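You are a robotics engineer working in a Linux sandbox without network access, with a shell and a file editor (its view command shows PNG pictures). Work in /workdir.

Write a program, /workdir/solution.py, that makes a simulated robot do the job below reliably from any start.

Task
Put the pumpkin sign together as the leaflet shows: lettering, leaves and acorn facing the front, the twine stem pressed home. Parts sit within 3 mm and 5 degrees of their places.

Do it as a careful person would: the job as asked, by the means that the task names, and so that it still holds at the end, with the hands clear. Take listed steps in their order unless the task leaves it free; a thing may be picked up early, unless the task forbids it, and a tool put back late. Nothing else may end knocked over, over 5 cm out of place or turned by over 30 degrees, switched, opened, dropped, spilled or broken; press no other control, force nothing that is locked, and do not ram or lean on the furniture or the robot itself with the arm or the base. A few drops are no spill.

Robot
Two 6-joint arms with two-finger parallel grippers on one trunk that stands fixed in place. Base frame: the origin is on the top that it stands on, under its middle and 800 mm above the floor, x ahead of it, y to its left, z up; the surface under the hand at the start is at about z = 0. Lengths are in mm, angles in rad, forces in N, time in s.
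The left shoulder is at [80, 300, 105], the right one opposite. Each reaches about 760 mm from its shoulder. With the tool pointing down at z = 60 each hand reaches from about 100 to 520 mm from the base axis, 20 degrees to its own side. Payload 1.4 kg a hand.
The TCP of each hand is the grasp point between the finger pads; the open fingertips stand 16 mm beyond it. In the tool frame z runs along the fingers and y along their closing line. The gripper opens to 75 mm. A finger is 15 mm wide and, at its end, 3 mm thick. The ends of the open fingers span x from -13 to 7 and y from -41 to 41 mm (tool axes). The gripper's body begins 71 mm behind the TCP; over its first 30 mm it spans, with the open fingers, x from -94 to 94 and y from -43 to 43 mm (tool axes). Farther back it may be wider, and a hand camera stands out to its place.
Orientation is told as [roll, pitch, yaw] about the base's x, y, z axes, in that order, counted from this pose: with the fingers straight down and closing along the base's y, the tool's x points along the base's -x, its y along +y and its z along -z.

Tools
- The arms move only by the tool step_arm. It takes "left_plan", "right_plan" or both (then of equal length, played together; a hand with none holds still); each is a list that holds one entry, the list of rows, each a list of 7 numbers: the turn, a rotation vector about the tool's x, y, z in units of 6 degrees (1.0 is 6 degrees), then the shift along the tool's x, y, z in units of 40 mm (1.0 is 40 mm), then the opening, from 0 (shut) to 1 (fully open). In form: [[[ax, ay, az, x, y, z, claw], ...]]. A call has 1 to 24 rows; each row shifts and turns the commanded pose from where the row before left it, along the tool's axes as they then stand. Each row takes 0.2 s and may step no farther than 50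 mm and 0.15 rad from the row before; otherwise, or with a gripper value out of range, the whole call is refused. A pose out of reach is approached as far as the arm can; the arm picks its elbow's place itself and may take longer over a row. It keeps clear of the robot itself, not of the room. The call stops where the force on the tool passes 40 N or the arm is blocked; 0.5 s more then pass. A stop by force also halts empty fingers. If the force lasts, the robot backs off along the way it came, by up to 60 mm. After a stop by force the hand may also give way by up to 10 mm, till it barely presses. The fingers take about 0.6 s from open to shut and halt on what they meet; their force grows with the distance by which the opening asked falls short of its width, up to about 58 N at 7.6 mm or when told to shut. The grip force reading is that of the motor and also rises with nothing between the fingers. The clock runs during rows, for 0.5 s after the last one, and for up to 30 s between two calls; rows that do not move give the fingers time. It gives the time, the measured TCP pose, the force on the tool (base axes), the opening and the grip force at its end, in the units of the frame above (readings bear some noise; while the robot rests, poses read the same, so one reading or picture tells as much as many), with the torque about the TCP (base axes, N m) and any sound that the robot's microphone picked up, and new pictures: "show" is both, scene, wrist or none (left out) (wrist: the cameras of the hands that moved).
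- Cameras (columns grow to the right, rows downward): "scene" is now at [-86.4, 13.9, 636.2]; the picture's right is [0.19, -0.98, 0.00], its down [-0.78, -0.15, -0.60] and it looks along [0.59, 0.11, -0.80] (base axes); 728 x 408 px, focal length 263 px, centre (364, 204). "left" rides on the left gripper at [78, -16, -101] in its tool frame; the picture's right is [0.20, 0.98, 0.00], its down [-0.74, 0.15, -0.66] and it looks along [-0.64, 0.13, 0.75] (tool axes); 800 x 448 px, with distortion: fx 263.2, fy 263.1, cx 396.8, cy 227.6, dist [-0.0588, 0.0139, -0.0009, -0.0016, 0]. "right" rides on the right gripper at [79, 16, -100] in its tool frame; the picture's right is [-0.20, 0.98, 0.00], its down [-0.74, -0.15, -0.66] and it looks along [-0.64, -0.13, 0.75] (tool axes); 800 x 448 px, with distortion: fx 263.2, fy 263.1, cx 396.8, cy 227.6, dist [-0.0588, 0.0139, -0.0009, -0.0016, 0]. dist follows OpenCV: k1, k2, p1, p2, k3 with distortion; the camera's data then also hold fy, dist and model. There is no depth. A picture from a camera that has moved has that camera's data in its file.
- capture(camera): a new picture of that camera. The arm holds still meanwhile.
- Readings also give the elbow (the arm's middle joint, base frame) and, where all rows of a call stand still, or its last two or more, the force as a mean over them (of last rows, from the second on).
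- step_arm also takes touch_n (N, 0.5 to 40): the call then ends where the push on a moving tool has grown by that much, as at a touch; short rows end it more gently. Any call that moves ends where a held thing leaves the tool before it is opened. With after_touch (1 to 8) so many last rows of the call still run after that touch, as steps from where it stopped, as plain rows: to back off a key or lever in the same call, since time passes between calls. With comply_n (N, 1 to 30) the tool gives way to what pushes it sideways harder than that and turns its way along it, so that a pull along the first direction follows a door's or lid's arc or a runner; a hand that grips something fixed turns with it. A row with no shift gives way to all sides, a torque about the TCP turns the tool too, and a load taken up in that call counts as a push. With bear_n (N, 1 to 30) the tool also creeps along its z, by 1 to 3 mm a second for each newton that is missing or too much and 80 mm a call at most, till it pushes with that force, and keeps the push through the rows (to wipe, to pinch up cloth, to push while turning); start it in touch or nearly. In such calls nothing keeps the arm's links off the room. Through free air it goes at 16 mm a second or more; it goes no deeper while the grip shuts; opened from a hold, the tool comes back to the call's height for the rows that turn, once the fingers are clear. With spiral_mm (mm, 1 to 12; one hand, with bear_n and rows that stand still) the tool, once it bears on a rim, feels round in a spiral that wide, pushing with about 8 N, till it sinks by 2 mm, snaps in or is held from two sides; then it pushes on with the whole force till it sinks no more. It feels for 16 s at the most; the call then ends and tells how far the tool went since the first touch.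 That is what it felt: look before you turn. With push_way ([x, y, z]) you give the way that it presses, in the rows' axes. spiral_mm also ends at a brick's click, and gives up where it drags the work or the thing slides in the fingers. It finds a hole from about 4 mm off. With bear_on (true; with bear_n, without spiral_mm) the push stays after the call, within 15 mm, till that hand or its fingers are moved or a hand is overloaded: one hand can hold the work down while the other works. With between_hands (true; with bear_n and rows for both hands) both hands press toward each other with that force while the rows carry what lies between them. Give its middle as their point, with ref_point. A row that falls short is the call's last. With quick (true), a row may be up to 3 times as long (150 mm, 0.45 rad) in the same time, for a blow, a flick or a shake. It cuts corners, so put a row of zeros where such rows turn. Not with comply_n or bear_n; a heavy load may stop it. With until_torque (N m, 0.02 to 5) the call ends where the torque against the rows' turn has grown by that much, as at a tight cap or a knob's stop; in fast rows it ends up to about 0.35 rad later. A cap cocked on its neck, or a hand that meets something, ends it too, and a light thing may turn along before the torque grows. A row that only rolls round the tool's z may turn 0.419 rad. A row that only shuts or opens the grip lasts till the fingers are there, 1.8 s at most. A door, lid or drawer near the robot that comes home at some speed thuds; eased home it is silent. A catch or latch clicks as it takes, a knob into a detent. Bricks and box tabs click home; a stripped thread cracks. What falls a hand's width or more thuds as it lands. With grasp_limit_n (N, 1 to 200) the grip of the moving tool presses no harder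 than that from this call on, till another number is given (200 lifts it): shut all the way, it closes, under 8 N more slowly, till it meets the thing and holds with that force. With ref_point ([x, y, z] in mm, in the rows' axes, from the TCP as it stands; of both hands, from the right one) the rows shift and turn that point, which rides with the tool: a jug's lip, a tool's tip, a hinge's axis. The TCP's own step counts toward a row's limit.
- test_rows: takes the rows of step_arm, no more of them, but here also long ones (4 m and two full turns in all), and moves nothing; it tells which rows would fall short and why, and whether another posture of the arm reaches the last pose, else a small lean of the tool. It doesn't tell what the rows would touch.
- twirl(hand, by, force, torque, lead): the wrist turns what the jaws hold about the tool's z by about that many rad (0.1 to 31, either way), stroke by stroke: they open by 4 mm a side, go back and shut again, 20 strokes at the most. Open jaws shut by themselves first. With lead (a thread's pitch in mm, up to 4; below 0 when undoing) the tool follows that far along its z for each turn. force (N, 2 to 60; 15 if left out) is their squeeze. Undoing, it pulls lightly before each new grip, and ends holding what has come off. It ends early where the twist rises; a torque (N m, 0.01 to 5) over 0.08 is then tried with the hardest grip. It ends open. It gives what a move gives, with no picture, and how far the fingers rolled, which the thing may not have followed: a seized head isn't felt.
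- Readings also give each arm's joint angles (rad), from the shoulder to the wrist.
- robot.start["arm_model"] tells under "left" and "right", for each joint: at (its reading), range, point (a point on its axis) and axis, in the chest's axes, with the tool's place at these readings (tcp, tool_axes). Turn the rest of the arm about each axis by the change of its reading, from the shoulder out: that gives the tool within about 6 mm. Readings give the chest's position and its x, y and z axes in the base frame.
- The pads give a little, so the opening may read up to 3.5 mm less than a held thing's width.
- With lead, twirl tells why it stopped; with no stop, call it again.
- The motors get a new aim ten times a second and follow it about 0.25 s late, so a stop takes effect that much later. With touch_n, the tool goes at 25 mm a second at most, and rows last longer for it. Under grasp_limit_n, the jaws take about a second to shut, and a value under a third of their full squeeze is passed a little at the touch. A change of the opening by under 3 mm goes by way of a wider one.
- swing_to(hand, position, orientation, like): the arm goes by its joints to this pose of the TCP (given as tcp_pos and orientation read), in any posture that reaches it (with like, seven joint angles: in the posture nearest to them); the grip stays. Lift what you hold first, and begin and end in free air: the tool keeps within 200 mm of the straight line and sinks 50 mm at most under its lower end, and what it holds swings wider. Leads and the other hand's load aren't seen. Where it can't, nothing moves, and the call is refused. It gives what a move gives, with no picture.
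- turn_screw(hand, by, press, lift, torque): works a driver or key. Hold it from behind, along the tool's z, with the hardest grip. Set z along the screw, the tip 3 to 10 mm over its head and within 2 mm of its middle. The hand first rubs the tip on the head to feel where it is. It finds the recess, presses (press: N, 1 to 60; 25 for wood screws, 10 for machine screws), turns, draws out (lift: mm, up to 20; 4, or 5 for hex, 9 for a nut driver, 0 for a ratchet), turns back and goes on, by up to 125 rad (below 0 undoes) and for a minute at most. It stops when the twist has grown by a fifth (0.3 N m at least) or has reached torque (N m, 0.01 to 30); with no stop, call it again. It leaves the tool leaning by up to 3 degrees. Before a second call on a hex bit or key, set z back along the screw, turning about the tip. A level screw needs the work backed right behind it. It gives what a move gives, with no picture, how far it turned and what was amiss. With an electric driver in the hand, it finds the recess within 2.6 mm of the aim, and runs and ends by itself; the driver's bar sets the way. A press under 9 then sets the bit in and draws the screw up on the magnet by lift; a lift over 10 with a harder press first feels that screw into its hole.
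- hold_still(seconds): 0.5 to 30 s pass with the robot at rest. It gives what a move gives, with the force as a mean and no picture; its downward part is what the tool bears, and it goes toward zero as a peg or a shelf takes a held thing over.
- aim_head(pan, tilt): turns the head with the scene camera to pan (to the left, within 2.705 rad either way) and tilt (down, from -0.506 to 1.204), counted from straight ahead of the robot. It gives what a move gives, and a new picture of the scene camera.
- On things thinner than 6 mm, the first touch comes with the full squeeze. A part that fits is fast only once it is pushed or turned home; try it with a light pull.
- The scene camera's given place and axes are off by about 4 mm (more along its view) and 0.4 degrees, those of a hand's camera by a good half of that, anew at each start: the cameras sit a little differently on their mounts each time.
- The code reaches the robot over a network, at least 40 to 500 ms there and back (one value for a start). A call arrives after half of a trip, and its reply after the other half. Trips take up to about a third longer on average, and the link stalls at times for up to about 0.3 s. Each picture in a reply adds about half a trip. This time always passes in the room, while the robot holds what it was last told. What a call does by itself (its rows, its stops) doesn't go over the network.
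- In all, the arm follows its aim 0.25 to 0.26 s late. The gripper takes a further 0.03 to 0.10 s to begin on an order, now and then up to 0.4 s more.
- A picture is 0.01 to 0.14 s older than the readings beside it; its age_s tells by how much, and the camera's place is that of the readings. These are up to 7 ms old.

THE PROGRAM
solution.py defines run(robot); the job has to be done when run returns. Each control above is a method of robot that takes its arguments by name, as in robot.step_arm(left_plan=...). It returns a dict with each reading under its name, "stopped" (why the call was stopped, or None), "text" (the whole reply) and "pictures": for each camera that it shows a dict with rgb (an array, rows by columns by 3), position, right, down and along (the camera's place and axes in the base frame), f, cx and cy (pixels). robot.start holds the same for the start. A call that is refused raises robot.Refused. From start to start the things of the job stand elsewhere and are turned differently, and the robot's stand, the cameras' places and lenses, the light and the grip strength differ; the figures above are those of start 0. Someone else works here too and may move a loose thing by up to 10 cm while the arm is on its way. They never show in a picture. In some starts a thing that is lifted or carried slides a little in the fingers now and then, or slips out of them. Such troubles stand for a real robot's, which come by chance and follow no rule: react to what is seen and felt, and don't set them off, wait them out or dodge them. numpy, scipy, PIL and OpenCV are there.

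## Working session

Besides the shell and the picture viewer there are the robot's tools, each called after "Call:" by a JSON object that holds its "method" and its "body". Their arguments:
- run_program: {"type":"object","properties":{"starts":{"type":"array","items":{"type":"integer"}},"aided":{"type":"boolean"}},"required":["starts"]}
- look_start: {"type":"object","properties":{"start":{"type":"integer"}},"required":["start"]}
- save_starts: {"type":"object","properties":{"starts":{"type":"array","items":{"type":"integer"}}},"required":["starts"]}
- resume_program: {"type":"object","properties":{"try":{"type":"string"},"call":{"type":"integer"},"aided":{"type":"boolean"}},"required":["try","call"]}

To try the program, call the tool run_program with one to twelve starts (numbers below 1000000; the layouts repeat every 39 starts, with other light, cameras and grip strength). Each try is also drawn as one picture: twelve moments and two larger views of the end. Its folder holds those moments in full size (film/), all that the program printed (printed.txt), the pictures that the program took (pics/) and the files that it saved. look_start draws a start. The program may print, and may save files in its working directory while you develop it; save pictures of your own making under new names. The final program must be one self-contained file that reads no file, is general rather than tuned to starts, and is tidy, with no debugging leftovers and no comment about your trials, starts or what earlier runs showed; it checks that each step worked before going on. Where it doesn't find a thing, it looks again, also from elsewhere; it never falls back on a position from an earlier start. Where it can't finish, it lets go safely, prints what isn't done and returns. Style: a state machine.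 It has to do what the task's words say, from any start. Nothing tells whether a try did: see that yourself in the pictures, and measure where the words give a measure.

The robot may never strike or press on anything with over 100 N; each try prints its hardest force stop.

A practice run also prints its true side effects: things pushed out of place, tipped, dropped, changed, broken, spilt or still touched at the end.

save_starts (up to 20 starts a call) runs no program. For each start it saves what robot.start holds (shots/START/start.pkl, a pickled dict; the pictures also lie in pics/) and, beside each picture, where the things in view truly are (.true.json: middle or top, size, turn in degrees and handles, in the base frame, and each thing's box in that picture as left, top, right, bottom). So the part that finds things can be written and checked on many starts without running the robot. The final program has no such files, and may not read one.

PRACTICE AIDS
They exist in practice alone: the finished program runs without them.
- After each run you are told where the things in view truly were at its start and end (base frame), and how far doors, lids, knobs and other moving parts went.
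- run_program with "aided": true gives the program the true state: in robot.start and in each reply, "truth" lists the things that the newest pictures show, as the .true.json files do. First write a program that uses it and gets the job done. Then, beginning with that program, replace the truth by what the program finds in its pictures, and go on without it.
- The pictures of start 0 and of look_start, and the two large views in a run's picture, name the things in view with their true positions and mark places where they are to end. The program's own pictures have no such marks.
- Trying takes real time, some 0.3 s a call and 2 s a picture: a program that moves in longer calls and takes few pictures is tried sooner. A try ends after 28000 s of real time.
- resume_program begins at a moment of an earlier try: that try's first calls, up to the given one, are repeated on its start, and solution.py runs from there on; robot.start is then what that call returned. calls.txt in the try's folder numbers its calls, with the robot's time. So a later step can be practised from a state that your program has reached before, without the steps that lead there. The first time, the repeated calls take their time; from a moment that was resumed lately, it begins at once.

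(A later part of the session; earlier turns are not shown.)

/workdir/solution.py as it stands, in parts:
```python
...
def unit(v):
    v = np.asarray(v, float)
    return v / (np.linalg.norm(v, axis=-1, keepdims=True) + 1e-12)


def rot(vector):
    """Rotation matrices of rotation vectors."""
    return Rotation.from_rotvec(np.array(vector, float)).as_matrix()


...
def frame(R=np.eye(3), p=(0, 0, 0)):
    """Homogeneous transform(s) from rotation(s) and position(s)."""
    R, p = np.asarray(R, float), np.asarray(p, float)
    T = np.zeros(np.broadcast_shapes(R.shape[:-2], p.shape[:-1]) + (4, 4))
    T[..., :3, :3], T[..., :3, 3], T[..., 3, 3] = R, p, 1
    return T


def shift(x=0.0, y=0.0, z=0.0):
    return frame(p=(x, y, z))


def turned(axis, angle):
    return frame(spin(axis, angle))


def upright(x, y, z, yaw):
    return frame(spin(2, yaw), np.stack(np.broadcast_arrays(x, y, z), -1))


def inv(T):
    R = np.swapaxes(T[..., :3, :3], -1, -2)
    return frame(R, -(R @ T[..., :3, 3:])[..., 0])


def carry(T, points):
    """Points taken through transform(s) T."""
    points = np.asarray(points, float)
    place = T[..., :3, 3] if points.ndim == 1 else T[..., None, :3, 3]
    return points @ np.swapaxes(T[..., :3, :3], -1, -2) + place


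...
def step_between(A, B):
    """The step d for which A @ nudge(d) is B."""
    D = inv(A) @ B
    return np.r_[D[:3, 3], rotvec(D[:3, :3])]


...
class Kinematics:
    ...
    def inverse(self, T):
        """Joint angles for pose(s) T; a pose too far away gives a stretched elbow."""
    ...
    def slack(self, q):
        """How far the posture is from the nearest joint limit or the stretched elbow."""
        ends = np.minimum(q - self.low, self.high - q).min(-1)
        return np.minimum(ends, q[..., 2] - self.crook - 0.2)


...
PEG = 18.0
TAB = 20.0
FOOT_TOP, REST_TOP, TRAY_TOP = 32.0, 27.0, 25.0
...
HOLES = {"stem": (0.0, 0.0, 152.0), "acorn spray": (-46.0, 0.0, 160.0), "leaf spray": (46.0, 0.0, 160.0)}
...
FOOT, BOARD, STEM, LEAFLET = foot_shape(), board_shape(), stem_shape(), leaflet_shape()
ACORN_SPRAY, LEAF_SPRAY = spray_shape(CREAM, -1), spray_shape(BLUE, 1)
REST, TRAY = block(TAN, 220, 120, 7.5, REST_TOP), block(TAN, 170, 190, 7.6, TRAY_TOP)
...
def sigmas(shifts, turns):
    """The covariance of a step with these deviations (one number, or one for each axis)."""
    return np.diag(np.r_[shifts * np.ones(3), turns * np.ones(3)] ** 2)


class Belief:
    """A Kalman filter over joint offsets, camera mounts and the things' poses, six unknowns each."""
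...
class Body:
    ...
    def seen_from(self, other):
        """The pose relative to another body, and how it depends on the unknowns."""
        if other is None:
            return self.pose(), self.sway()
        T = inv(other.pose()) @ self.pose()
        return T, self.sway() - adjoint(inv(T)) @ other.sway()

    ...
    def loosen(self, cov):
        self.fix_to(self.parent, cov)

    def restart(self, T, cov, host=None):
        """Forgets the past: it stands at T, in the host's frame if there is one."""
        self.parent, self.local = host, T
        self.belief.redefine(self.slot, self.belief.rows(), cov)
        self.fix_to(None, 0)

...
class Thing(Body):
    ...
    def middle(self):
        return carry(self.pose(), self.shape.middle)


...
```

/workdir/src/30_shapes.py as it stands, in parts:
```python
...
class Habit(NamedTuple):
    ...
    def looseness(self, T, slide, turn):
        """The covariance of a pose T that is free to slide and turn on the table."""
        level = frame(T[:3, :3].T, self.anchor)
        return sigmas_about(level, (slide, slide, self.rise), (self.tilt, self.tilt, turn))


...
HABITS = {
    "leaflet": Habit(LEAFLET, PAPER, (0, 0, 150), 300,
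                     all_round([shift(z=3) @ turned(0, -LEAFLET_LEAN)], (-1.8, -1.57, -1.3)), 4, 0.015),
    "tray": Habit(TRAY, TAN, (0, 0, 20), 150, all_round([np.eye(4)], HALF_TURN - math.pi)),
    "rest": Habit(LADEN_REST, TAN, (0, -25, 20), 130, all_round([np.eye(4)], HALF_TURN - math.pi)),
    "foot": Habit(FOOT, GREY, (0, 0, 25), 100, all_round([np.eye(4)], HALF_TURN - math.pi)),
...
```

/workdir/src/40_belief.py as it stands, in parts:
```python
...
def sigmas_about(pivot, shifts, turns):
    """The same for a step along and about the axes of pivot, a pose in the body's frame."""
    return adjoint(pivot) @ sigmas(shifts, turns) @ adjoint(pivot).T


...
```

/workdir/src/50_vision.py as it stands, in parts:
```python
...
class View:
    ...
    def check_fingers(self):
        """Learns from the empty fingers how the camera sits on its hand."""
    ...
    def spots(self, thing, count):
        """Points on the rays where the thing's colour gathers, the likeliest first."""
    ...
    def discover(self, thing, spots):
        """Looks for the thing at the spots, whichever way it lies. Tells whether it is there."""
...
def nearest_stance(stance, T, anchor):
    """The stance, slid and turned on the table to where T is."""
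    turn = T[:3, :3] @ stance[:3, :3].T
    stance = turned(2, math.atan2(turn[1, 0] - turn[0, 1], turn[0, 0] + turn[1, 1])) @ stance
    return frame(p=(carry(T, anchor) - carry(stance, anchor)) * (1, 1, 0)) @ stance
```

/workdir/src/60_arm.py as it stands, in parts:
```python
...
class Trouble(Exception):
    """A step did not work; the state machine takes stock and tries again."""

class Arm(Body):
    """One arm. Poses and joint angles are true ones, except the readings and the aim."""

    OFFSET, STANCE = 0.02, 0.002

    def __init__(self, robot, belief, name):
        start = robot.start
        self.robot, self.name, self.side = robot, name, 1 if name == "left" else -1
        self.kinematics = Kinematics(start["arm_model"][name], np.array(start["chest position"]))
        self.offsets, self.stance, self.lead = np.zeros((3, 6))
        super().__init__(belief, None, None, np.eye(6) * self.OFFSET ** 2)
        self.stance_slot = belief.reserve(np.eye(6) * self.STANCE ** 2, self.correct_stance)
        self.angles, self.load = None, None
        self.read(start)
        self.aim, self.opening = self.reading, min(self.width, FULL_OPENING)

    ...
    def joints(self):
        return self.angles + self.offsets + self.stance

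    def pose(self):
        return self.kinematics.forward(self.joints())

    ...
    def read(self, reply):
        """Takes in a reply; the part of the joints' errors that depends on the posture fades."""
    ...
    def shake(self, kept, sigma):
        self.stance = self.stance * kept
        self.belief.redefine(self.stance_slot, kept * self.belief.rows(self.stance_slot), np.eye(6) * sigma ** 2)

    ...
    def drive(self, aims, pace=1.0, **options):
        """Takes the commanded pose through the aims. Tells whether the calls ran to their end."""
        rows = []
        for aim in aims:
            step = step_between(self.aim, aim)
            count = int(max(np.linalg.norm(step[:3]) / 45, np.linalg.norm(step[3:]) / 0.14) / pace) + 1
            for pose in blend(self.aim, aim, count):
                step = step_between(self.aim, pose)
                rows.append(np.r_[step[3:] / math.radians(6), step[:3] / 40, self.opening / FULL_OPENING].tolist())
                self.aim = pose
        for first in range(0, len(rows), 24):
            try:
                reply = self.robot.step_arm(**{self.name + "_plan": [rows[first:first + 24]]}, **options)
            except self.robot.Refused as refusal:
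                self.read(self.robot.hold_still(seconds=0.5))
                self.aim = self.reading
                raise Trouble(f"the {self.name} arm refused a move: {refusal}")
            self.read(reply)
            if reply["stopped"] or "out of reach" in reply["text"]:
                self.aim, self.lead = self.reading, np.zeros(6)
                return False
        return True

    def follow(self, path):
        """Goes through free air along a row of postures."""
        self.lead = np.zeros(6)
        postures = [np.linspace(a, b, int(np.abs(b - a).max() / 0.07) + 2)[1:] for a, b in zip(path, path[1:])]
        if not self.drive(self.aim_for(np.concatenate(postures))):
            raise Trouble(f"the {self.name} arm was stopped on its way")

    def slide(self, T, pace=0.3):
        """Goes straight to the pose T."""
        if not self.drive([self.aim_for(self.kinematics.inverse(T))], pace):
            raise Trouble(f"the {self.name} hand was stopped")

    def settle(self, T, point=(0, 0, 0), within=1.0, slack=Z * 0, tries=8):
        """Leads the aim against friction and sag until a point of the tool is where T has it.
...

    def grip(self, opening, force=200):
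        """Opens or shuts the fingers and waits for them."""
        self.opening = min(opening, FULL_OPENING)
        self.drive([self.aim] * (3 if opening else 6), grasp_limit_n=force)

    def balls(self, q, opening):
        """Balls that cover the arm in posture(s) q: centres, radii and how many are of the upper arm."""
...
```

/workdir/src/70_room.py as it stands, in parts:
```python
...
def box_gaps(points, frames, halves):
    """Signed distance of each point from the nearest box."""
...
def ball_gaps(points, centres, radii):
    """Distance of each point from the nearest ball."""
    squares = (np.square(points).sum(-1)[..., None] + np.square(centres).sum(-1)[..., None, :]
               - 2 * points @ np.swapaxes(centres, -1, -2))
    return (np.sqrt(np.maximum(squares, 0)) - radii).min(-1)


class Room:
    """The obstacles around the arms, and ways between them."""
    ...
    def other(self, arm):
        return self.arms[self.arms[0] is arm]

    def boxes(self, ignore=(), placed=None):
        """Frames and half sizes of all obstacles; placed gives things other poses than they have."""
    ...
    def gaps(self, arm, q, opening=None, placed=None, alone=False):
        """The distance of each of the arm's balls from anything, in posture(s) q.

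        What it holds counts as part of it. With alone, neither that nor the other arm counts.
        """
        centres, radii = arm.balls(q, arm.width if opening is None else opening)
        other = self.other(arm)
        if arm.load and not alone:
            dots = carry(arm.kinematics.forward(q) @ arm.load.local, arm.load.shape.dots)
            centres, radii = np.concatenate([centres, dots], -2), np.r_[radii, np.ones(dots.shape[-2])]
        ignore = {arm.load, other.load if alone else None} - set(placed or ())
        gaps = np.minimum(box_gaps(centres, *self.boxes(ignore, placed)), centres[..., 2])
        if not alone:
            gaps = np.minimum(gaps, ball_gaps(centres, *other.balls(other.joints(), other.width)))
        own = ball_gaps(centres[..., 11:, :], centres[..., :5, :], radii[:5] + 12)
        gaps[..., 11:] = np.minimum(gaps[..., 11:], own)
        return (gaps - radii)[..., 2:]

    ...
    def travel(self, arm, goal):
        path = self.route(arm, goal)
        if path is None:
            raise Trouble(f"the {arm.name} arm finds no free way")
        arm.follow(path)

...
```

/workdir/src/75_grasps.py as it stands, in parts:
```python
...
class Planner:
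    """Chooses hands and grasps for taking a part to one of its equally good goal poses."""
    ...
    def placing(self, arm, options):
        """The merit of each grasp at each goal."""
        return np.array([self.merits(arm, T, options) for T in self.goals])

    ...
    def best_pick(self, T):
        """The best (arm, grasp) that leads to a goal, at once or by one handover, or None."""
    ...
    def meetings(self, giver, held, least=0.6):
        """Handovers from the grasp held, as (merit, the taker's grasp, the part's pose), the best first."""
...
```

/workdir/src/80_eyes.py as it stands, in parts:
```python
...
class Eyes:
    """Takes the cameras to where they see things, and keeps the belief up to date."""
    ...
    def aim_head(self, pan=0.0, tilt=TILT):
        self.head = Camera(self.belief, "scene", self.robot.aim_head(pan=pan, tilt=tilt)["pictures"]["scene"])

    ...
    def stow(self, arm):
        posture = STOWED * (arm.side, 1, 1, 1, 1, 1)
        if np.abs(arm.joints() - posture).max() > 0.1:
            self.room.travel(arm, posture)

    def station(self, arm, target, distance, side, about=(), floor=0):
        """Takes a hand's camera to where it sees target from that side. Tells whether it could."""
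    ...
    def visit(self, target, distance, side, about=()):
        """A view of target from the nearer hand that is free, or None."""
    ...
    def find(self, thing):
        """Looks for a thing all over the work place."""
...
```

```bash
cd /workdir && cat > src/85_hands.py <<'E'


# ---------------------------------------------------------------- handling

class Hands:
    """Picks parts up, passes them over, sets them down and fits them."""

    def __init__(self, room, eyes):
        self.room, self.eyes = room, eyes

    def reach(self, arm, T):
        self.room.travel(arm, arm.kinematics.inverse(T))

    def expect(self, arm, part):
        """Looks at the part through that hand's camera; it has to be there."""
        for _ in range(2):
            if part in self.eyes.look(arm).seen:
                return
        raise Lost(part)

    def take(self, arm, part, grasp):
        """Closes in on the part, correcting by sight, and shuts the fingers on it."""
        planned = part.pose()
        arm.grip(grasp.opening)
        self.reach(arm, planned @ grasp.reach() @ shift(z=-APPROACH))
        for back in APPROACH, 20:
            arm.settle(part.pose() @ grasp.reach() @ shift(z=-back), within=2)
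            self.expect(arm, part)
            if np.linalg.norm(carry(planned, part.shape.middle) - part.middle()) > 15:
                raise Trouble(f"the {part.name} has moved")
        arm.settle(part.pose() @ grasp.reach() @ shift(z=-7), within=1.5, slack=Z)
        arm.settle(part.pose() @ grasp.reach(), within=1.2)
        arm.grip(0)
        log("take", arm.name, part.name, "width", arm.width, "miss", step_between(part.pose() @ grasp.reach(), arm.pose()))
        if not max(grasp.width - 6, 0.6) < arm.width < grasp.width + 5:
            arm.grip(grasp.opening)
            self.back_off(arm)
            raise Lost(part)

    def hold(self, arm, part, grasp):
        """Notes that the part now rides in this hand."""
        part.restart(inv(grasp.pose), sigmas_about(grasp.pose, (1.5, 1, 1.5), 0.05), arm)
        part.play = sigmas_about(grasp.pose, (2.5, 1, 2.5), (0.08, 0.15, 0.08))
        arm.load, arm.grasp = part, grasp._replace(swivel=0, opening=min(grasp.opening, grasp.width + 24))

    def back_off(self, arm):
        arm.slide(arm.pose() @ shift(z=-APPROACH))

    def let_go(self, arm):
        """Takes the strain out of the arm and opens the fingers."""
        arm.slide(arm.pose())
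        arm.grip(arm.grasp.opening)
        arm.load = None

    def pick(self, arm, part, grasp):
        self.eyes.stow(self.room.other(arm))
        self.take(arm, part, grasp)
        self.hold(arm, part, grasp)
        start = arm.pose()
        for height in np.arange(8, RISE[part.name] + 9, 8):
            arm.slide(shift(z=height) @ start)
            arm.trim(shift(z=height) @ start)
        log("lifted", (arm.pose() - start)[:3, 3], arm.force, arm.width)
        self.expect(arm, part)

    def hand_over(self, giver, grasp, T):
        part, taker = giver.load, self.room.other(giver)
        self.eyes.stow(taker)
        self.reach(giver, T @ inv(part.local))
        giver.settle(T @ inv(part.local), within=2)
        self.expect(giver, part)
        self.take(taker, part, grasp)
        self.let_go(giver)
        self.hold(taker, part, grasp)
        self.back_off(giver)
        self.expect(taker, part)
        self.eyes.look(giver)
        self.eyes.stow(giver)

    def set_down(self, arm, T):
        """Puts what the hand holds on the table, at T."""
        part = arm.load
        self.reach(arm, shift(z=RISE[part.name]) @ T @ inv(part.local))
        arm.settle(shift(z=RISE[part.name]) @ T @ inv(part.local), within=2)
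        self.eyes.look(arm)
        arm.settle(shift(z=7) @ T @ inv(part.local), part.local[:3, 3], 2)
        arm.slide(shift(z=-5) @ T @ inv(part.local), 0.1)
        log("set down", step_between(T, part.pose()), arm.force)
        self.let_go(arm)
        habit = HABITS[part.name]
        T = nearest_stance(T, part.pose(), habit.anchor)
        part.restart(T, habit.looseness(T, 4, 0.06))
        part.play = habit.looseness(T, 6, 0.12)
        self.back_off(arm)
        self.eyes.look(arm)

    def fit(self, arm, host, seat):
        """Puts the held part's peg or tab into the host, where it comes to rest at seat."""
        part, watcher = arm.load, self.room.other(arm)
        depth = TAB if part.name == "board" else PEG
        tip = np.zeros(3) if part.name == "board" else -PEG * Z

        def tool(height):
            return host.pose() @ shift(z=height) @ seat @ inv(part.local)

        def offset():
            return carry(part.seen_from(host)[0], tip) - carry(seat, tip)

        self.eyes.stow(watcher)
        self.reach(arm, tool(depth + 22))
        arm.settle(tool(depth + 22), within=2)
        self.expect(arm, part)
        arm.bound_for = arm.kinematics.inverse(np.array([tool(0), tool(0) @ shift(z=-APPROACH)]))
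        mouth = carry(host.pose() @ seat, tip + (depth + 5) * Z)
        watcher.grip(0)
        watched = self.eyes.station(watcher, mouth, 200 if part.name == "board" else 135, (-1, 0, 0.5), (host, part))
        arm.bound_for = ()
        log("watched", watched, self.eyes.hands[watcher].pose()[:3, 3] - mouth)
        for attempt in range(5):
            for height in (12, 5, 4, 4)[attempt > 0:]:
                self.eyes.look(watcher)
                self.eyes.look(arm)
                log("hover", offset(), step_between(seat, part.seen_from(host)[0])[3:])
                if height < 5 and np.linalg.norm(offset()[:2]) < 0.8:
                    break
                arm.settle(tool(depth + height), carry(part.local, tip), 0.7, Z)
            for height in np.arange(depth + 1, depth - 12, -3):
                arm.slide(tool(height))
                log("  down", height, offset(), arm.force)
                arm.trim(tool(height))
            arm.shake(1, 0.002)
            part.loosen(part.play / 9)
            self.eyes.look(watcher)
            log("after", offset())
            if offset()[2] < depth - 4:
                break
        else:
            raise Trouble(f"the {part.name} does not go in")
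        for height in np.arange(depth - 12, -12, -4):
            arm.slide(tool(height))
            log("  in", height, offset(), arm.force)
        self.eyes.look(watcher)
        log("bottom", offset(), step_between(seat, part.seen_from(host)[0])[3:])
        if offset()[2] > 1 or part.name == "stem":
            way = arm.pose()[:3, :3].T @ -Z
            arm.drive([arm.aim] * 10, bear_n=15, push_way=way.tolist())
            log("bear", arm.said)
            arm.aim = arm.reading
            arm.shake(1, 0.003)
            self.eyes.look(watcher)
            log("pressed", offset(), step_between(seat, part.seen_from(host)[0])[3:])
        self.let_go(arm)
        part.play = sigmas_about(frame(p=tip + depth / 2 * Z), (1, 1, 3), (0.04, 0.04, 0.2 if tip.any() else 0.02))
        part.restart(seat, part.play / 4, host)
        self.back_off(arm)
        self.eyes.look(watcher)
        self.eyes.look(arm)
        log("fitted", part.name, step_between(seat, part.local))
E
cat > src/90_job.py <<'E'


# ---------------------------------------------------------------- the job

SHAPES = {"tray": TRAY, "foot": FOOT, "rest": REST, "board": BOARD, "leaf spray": LEAF_SPRAY,
          "acorn spray": ACORN_SPRAY, "stem": STEM, "leaflet": LEAFLET}
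ORDER = "board", "stem", "acorn spray", "leaf spray"


class Job:
    """The state machine. Each state does one step and returns the next state."""

    def __init__(self, robot):
        belief = Belief()
        self.arms = [Arm(robot, belief, name) for name in ("left", "right")]
        self.things = {name: Thing(belief, name, shape) for name, shape in SHAPES.items()}
        self.room = Room(self.arms, self.things, np.random.default_rng(0))
        self.eyes = Eyes(robot, belief, self.room)
        self.hands = Hands(self.room, self.eyes)
        self.site, self.part, self.done = None, None, set()

    def run(self):
        state, troubles = self.wake, 0
        while state:
            log("STATE", state.__name__, self.part and self.part.name)
            try:
                state = state()
            except Trouble as trouble:
                print(trouble)
                troubles += 1
                state = self.choose if troubles < 1 else None

    def wake(self):
        self.eyes.aim_head()
        for arm in self.arms:
            arm.follow(arm.way_up() + [STOWED * (arm.side, 1, 1, 1, 1, 1)])
            self.eyes.look(arm).check_fingers()
            arm.grip(0)
        return self.survey

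    def survey(self):
        things = self.things
        view = self.eyes.look()
        for name in "foot", "tray", "rest", "leaflet":
            if not things[name].known and not view.discover(things[name], view.spots(things[name], 3)):
                self.eyes.find(things[name])
        board = things["board"]
        board.play = sigmas((1, 0.5, 0.5), (0.04, 0.01, 0.01))
        board.restart(shift(z=REST_TOP - TAB), board.play, things["rest"])
        board.known = True
        for name in TRIMMINGS:
            if not things[name].known:
                self.eyes.find(things[name])
        foot = things["foot"]
        sites = upright(np.arange(130, 400, 10), 0, 0, np.full(27, -math.pi / 2))
        gaps = box_gaps(carry(sites, FOOT.dots), *self.room.boxes((foot,))).min(1)
        self.site = sites[np.argmax(np.minimum(gaps, 25) - np.abs(sites[:, 0, 3] - 260) / 20)]
        return self.choose

    def goals(self, part):
        if part.name == "foot":
            return [self.site, self.site @ turned(2, math.pi)]
        return [self.host(part).pose() @ seat for seat in self.seats(part)]

    def host(self, part):
        return self.things["foot" if part.name == "board" else "board"]

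    def seats(self, part):
        if part.name == "board":
            return [shift(z=FOOT_TOP - TAB) @ turned(2, math.pi * (self.things["foot"].pose()[0, 1] < 0))]
        turns = np.arange(24) * math.pi / 12 if part.name == "stem" else [0]
        return [shift(*HOLES[part.name]) @ turned(2, turn) for turn in turns]

    def choose(self):
        self.part = next((self.things[name] for name in ("foot", *ORDER) if name not in self.done), None)
        if self.part is None:
            return self.finish
        return self.deliver if isinstance(self.part.parent, Arm) else self.fetch

    def fetch(self):
        part = self.part
        if self.eyes.visit(part.middle(), 175 if part.name in TRIMMINGS else 260, (-0.5, 0, 1), (part, part.parent)) is None:
            raise Trouble("no view")
        pick = Planner(self.room, part, self.goals(part)).best_pick(part.pose())
        if pick is None:
            raise Trouble(f"no way to pick up the {part.name}")
        self.hands.pick(pick[0], part, pick[1])
        return self.deliver

    def deliver(self):
        part, arm = self.part, self.part.parent
        planner = Planner(self.room, part, self.goals(part))
        merits = planner.placing(arm, [arm.grasp])[:, 0]
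        if merits.max() > 1:
            best = np.argmax(merits)
            if part.name == "foot":
                self.hands.set_down(arm, planner.goals[best])
            else:
                self.hands.fit(arm, self.host(part), self.seats(part)[best])
            self.done.add(part.name)
            return self.choose
        for _, grasp, T in planner.meetings(arm, arm.grasp):
            self.hands.hand_over(arm, grasp, T)
            return self.deliver
        raise Trouble("no handover")

    def finish(self):
        for arm in self.arms:
            self.eyes.stow(arm)


def run(robot):
    Job(robot).run()
E
python - <<'E'
s=open('/workdir/src/60_arm.py').read()
s=s.replace('''class Arm(Body):''','''class Lost(Trouble):
    """A part is not where it was thought to be."""

    def __init__(self, part):
        super().__init__(f"the {part.name} is not where it should be")
        self.part = part


class Arm(Body):''')
s=s.replace("self.angles, self.load = None, None","self.angles, self.load, self.grasp, self.bound_for = None, None, None, ()")
s=s.replace("            self.read(reply)\n            if reply","            self.read(reply)\n            self.said = reply[\"text\"]\n            if reply")
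s=s.replace('''    def grip(self''','''    def trim(self, T):
        """Leads the aim against what the tool is off sideways from T, leaving the height alone."""
        level = shift(z=self.pose()[2, 3] - T[2, 3]) @ T
        self.lead = np.clip(self.lead + 0.5 * (self.kinematics.inverse(level) - self.joints()), -0.04, 0.04)

    def way_up(self):
        """Postures that lift the hand straight out of whatever is around it."""
        T, path = self.pose(), [self.joints()]
        out = unit((T[:3, 3] - self.kinematics.base) * (1, 1, 0))
        leans = rot(np.outer(np.arange(0, 1.2, 0.05), np.cross(out, Z)))
        for share in np.linspace(0.2, 1, 5):
            q = self.kinematics.inverse(frame(leans @ T[:3, :3], T[:3, 3] + 190 * share * Z - 30 * share ** 2 * out))
            path += list(q[self.kinematics.slack(q) > 0.1][:1])
        return path

    def grip(self''')
open('/workdir/src/60_arm.py','w').write(s)
s=open('/workdir/src/70_room.py').read()
s=s.replace('''            gaps = np.minimum(gaps, ball_gaps(centres, *other.balls(other.joints(), other.width)))
        own''','''            for posture in other.joints(), *other.bound_for:
                gaps = np.minimum(gaps, ball_gaps(centres, *other.balls(posture, other.width)))
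        own''')
open('/workdir/src/70_room.py','w').write(s)
E
cat > dev/tail.py <<'E'


# ================= dev only
import pickle, time, traceback
np.set_printoptions(suppress=True,linewidth=170,precision=2)
T0=time.time(); CLOCK=[0,0]
def log(*a): print('%4d %3d'%tuple(CLOCK),*[round(float(x),2) if isinstance(x,(float,np.floating)) else x for x in a])
NAMES={'slotted sign foot':'foot','pumpkin-shaped sign board':'board','sign rest':'rest','sign trimmings board':'tray','twine stem':'stem','leaf spray':'leaf spray','acorn spray':'acorn spray','sign leaflet':'leaflet'}
class Log:
    def __init__(s,r): s.r=r; s.start=r.start; s.Refused=r.Refused; s.pic=None; s.calls=[]
    def __getattr__(s,n):
        f=getattr(s.r,n)
        def g(**k):
            r=f(**k); CLOCK[0]+=1; CLOCK[1]=r.get('t',CLOCK[1]); s.last=r
            if n=='capture': s.pic=r['pictures'][k['camera']]
            else: s.calls.append((CLOCK[0],n,k,{a:b for a,b in r.items() if a not in('pictures','truth')}))
            if r.get('stopped') or 'sound' in r or 'out of reach' in r.get('text',''): log('!!',r.get('stopped'),r.get('sound'),'out of reach' in r.get('text',''))
            return r
        return g
_look=Eyes.look; LOOKS=[]
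def look(self,arm=None):
    before={t:t.seen_from(arm)[0] for t in self.things.values() if t.known}
    v=_look(self,arm); n=len(LOOKS)
    state=dict(cov=self.belief.cov.astype('f4'),cam=v.camera.name,wood=v.camera.wood,camlocal=v.camera.local,things={k:(t.known,t.parent and t.parent.name,t.local,t.play) for k,t in self.things.items()},arms=[(a.angles,a.offsets,a.stance,a.width) for a in self.room.arms],pic={k:x for k,x in self.robot.pic.items() if k!='rgb'},jpg=cv2.imencode('.png',self.robot.pic['rgb'])[1])
    LOOKS.append(state)
    log('   look',n,v.camera.name,' '.join('%s:%.2f/%.2f/%.1f'%(t.name[:5].strip(),s.support,s.rating/s.length,np.linalg.norm(carry(before[t],t.shape.middle)-carry(t.seen_from(arm)[0],t.shape.middle))) for t,s in v.seen.items()),'MISSED '+','.join(t.name for t in v.missed) if v.missed else '')
    return v
Eyes.look=look
def run(robot):
    robot=Log(robot); job=Job(robot)
    try: job.run()
    except Exception: traceback.print_exc(file=__import__('sys').stdout)
    finally:
        pickle.dump((robot.start,LOOKS,robot.calls),open('looks.pkl','wb')); log('real',time.time()-T0)
E
cat > dev/build.sh <<'E'
cd /workdir; cat src/*.py dev/tail.py > solution.py; python -c "import solution"
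E
sh dev/build.sh
```

```text
(no output)
```

Call:
{"method": "run_program", "body": {"starts": [0]}}

```text
start 0: the program ran to its end; ended at 97 s after 42 calls; force stops 0; side effects: none; picture: runs/012_start0/film.png
truly, at the start (base frame, mm): slotted sign foot middle [329.0, -88.0, 16.0], turned 90.0 degrees; pumpkin-shaped sign board middle [287.0, 144.0, 87.0], turned -72.0 degrees; acorn spray middle [206.0, -184.0, 13.0], turned 64.0 degrees; leaf spray middle [236.0, -309.0, 51.0], turned -108.0 degrees; twine stem middle [358.0, -292.0, 39.0], turned -18.0 degrees; mini pumpkin middle [280.0, 395.0, 36.0], turned -5.0 degrees; sign trimmings board middle [293.0, -328.0, 13.0], turned -108.0 degrees; mini pumpkin middle [217.0, 380.0, 36.0], turned 118.0 degrees; mini pumpkin middle [427.0, 380.0, 36.0], turned -47.0 degrees; tall foam gourd middle [270.0, 467.0, 75.0], turned -76.0 degrees; sign rest middle [287.0, 145.0, 14.0], turned -72.0 degrees; wooden crate middle [250.0, 460.0, 55.0], turned 0.0 degrees; mini pumpkin middle [490.0, 395.0, 36.0], turned 141.0 degrees; wooden crate middle [460.0, 460.0, 55.0], turned 0.0 degrees; fabric maple leaf middle [352.0, -502.0, 0.0], its own corners [[369.0, -542.0, 0.0], [373.0, -464.0, 0.0], [329.0, -458.0, 0.0], [324.0, -543.0, 0.0]], 100% lying open; sign leaflet middle [538.0, -82.0, 133.0], turned -90.0 degrees
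truly, at the end (base frame, mm): slotted sign foot middle [329.0, -88.0, 16.0], turned 90.0 degrees; pumpkin-shaped sign board middle [287.0, 144.0, 87.0], turned -72.0 degrees; acorn spray middle [206.0, -184.0, 13.0], turned 64.0 degrees; leaf spray middle [236.0, -309.0, 51.0], turned -108.0 degrees; twine stem middle [358.0, -292.0, 39.0], turned -18.0 degrees; fabric maple leaf middle [282.0, -601.0, 0.0], its own corners [[284.0, -645.0, 0.0], [316.0, -572.0, 0.0], [276.0, -551.0, 0.0], [242.0, -630.0, 0.0]], 100% lying open; fabric maple leaf middle [215.0, -513.0, 0.0], its own corners [[256.0, -499.0, 0.0], [178.0, -489.0, 0.0], [169.0, -533.0, 0.0], [254.0, -544.0, 0.0]], 100% lying open; fabric maple leaf middle [352.0, -502.0, 0.0], its own corners [[369.0, -542.0, 0.0], [373.0, -464.0, 0.0], [329.0, -458.0, 0.0], [324.0, -543.0, 0.0]], 100% lying open; fabric maple leaf middle [397.0, -637.0, 0.0], its own corners [[402.0, -681.0, 0.0], [429.0, -607.0, 0.0], [388.0, -588.0, 0.0], [358.0, -668.0, 0.0]], 100% lying open; fabric maple leaf middle [209.0, -708.0, 0.0], its own corners [[252.0, -709.0, 0.0], [183.0, -672.0, 0.0], [159.0, -710.0, 0.0], [235.0, -750.0, 0.0]], 100% lying open; fabric maple leaf middle [467.0, -535.0, 0.0], its own corners [[488.0, -574.0, 0.0], [485.0, -495.0, 0.0], [440.0, -494.0, 0.0], [443.0, -579.0, 0.0]], 100% lying open; sign trimmings board middle [293.0, -328.0, 13.0], turned -108.0 degrees; fabric maple leaf middle [515.0, -669.0, 0.0], its own corners [[482.0, -640.0, 0.0], [512.0, -713.0, 0.0], [555.0, -698.0, 0.0], [522.0, -619.0, 0.0]], 100% lying open; tall foam gourd middle [270.0, 467.0, 75.0], turned -76.0 degrees; wooden crate middle [250.0, 460.0, 55.0], turned 0.0 degrees; mini pumpkin middle [280.0, 395.0, 36.0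], turned -5.0 degrees
truly, parts that move: middle bench drawer slides from 0 (shut) to 360 (open) mm: 0 at the start, 0 to 0 on the way, 0 at the end; lantern door turns from 0 (shut) to 120 (open) degrees: 0 at the start, 0 to 0 on the way, 0 at the end
   0   0 STATE wake None
   4   7    look 0 left  
   8  15    look 1 right  
   9  18 STATE survey None
  11  19    look 2 scene  
  13  23    look 3 scene tray:0.77/0.44/0.5 foot:0.93/0.55/0.5 rest:0.98/0.56/0.5 board:0.87/0.15/0.5 leafl:1.00/0.69/0.7 
  16  31    look 4 right tray:0.95/0.61/6.2 leafl:0.92/0.62/13.8 
  19  43    look 5 right tray:0.99/0.58/1.5 foot:0.98/0.42/2.6 rest:0.96/0.35/4.4 board:0.88/0.18/4.5 leafl:1.00/0.83/3.4 
  22  52    look 6 right tray:1.00/0.69/1.7 leafl:1.00/0.70/2.4 
  25  56    look 7 right tray:1.00/0.57/1.7 leafl:1.00/0.76/1.4 
  28  60    look 8 right tray:0.99/0.32/2.9 foot:0.99/0.69/3.9 rest:0.64/0.44/24.5 leafl:0.85/0.75/4.1 
  31  65    look 9 right tray:0.88/0.48/0.9 foot:0.98/0.44/1.5 leafl:0.99/0.68/1.8 
  34  73    look 10 right tray:0.96/0.24/0.6 
  38  84    look 11 left rest:0.86/0.52/25.2 board:0.74/0.21/25.9 leafl:0.94/0.72/10.4 
  42  96    look 12 right tray:0.85/0.34/3.4 foot:0.96/0.22/4.6 leafl:1.00/0.98/7.5 
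the leaf spray is not to be seen
  42  96 real 146.93
```

```bash
cd /workdir; ls; wc -l src/*.py dev/*.py; cat dev/build.sh dev/tail.py
```

```text
dev
mont.py
pics
runs
sheet.py
shots
solution.py
src
start0
tab.py
v
     8 src/00_head.py
   178 src/10_geometry.py
    82 src/20_mesh.py
   167 src/30_shapes.py
   107 src/40_belief.py
   333 src/50_vision.py
   160 src/60_arm.py
   137 src/70_room.py
   166 src/75_grasps.py
   122 src/80_eyes.py
   158 src/85_hands.py
   113 src/90_job.py
    13 dev/c1.py
    16 dev/c2.py
    17 dev/c3.py
    42 dev/collect.py
    30 dev/common.py
     7 dev/data.py
    46 dev/errfit.py
    25 dev/ex1.py
    19 dev/ex2.py
    19 dev/ex3.py
    21 dev/ex4.py
    18 dev/ex5.py
    12 dev/f1.py
     7 dev/f2.py
    15 dev/g1.py
    12 dev/g2.py
    46 dev/g3.py
    32 dev/g4.py
    25 dev/harness.py
   127 dev/kin0.py
     8 dev/lay.py
    18 dev/r1.py
    16 dev/r2.py
    33 dev/r3.py
    11 dev/r4.py
    81 dev/sfm.py
    73 dev/shapefit.py
     9 dev/shotsheet.py
    14 dev/simlift.py
     7 dev/t1.py
    15 dev/t2.py
    20 dev/t3.py
    28 dev/t4.py
    28 dev/t5.py
    38 dev/t6.py
    34 dev/tail.py
    14 dev/v1.py
    20 dev/v2.py
    38 dev/v3.py
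  2785 total
cd /workdir; cat src/*.py dev/tail.py > solution.py; python -c "import solution"


# ================= dev only
import pickle, time, traceback
np.set_printoptions(suppress=True,linewidth=170,precision=2)
T0=time.time(); CLOCK=[0,0]
def log(*a): print('%4d %3d'%tuple(CLOCK),*[round(float(x),2) if isinstance(x,(float,np.floating)) else x for x in a])
NAMES={'slotted sign foot':'foot','pumpkin-shaped sign board':'board','sign rest':'rest','sign trimmings board':'tray','twine stem':'stem','leaf spray':'leaf spray','acorn spray':'acorn spray','sign leaflet':'leaflet'}
class Log:
    def __init__(s,r): s.r=r; s.start=r.start; s.Refused=r.Refused; s.pic=None; s.calls=[]
    def __getattr__(s,n):
        f=getattr(s.r,n)
        def g(**k):
            r=f(**k); CLOCK[0]+=1; CLOCK[1]=r.get('t',CLOCK[1]); s.last=r
            if n=='capture': s.pic=r['pictures'][k['camera']]
            else: s.calls.append((CLOCK[0],n,k,{a:b for a,b in r.items() if a not in('pictures','truth')}))
            if r.get('stopped') or 'sound' in r or 'out of reach' in r.get('text',''): log('!!',r.get('stopped'),r.get('sound'),'out of reach' in r.get('text',''))
            return r
        return g
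_look=Eyes.look; LOOKS=[]
def look(self,arm=None):
    before={t:t.seen_from(arm)[0] for t in self.things.values() if t.known}
    v=_look(self,arm); n=len(LOOKS)
    state=dict(cov=self.belief.cov.astype('f4'),cam=v.camera.name,wood=v.camera.wood,camlocal=v.camera.local,things={k:(t.known,t.parent and t.parent.name,t.local,t.play) for k,t in self.things.items()},arms=[(a.angles,a.offsets,a.stance,a.width) for a in self.room.arms],pic={k:x for k,x in self.robot.pic.items() if k!='rgb'},jpg=cv2.imencode('.png',self.robot.pic['rgb'])[1])
    LOOKS.append(state)
    log('   look',n,v.camera.name,' '.join('%s:%.2f/%.2f/%.1f'%(t.name[:5].strip(),s.support,s.rating/s.length,np.linalg.norm(carry(before[t],t.shape.middle)-carry(t.seen_from(arm)[0],t.shape.middle))) for t,s in v.seen.items()),'MISSED '+','.join(t.name for t in v.missed) if v.missed else '')
    return v
Eyes.look=look
def run(robot):
    robot=Log(robot); job=Job(robot)
    try: job.run()
    except Exception: traceback.print_exc(file=__import__('sys').stdout)
    finally:
        pickle.dump((robot.start,LOOKS,robot.calls),open('looks.pkl','wb')); log('real',time.time()-T0)
```

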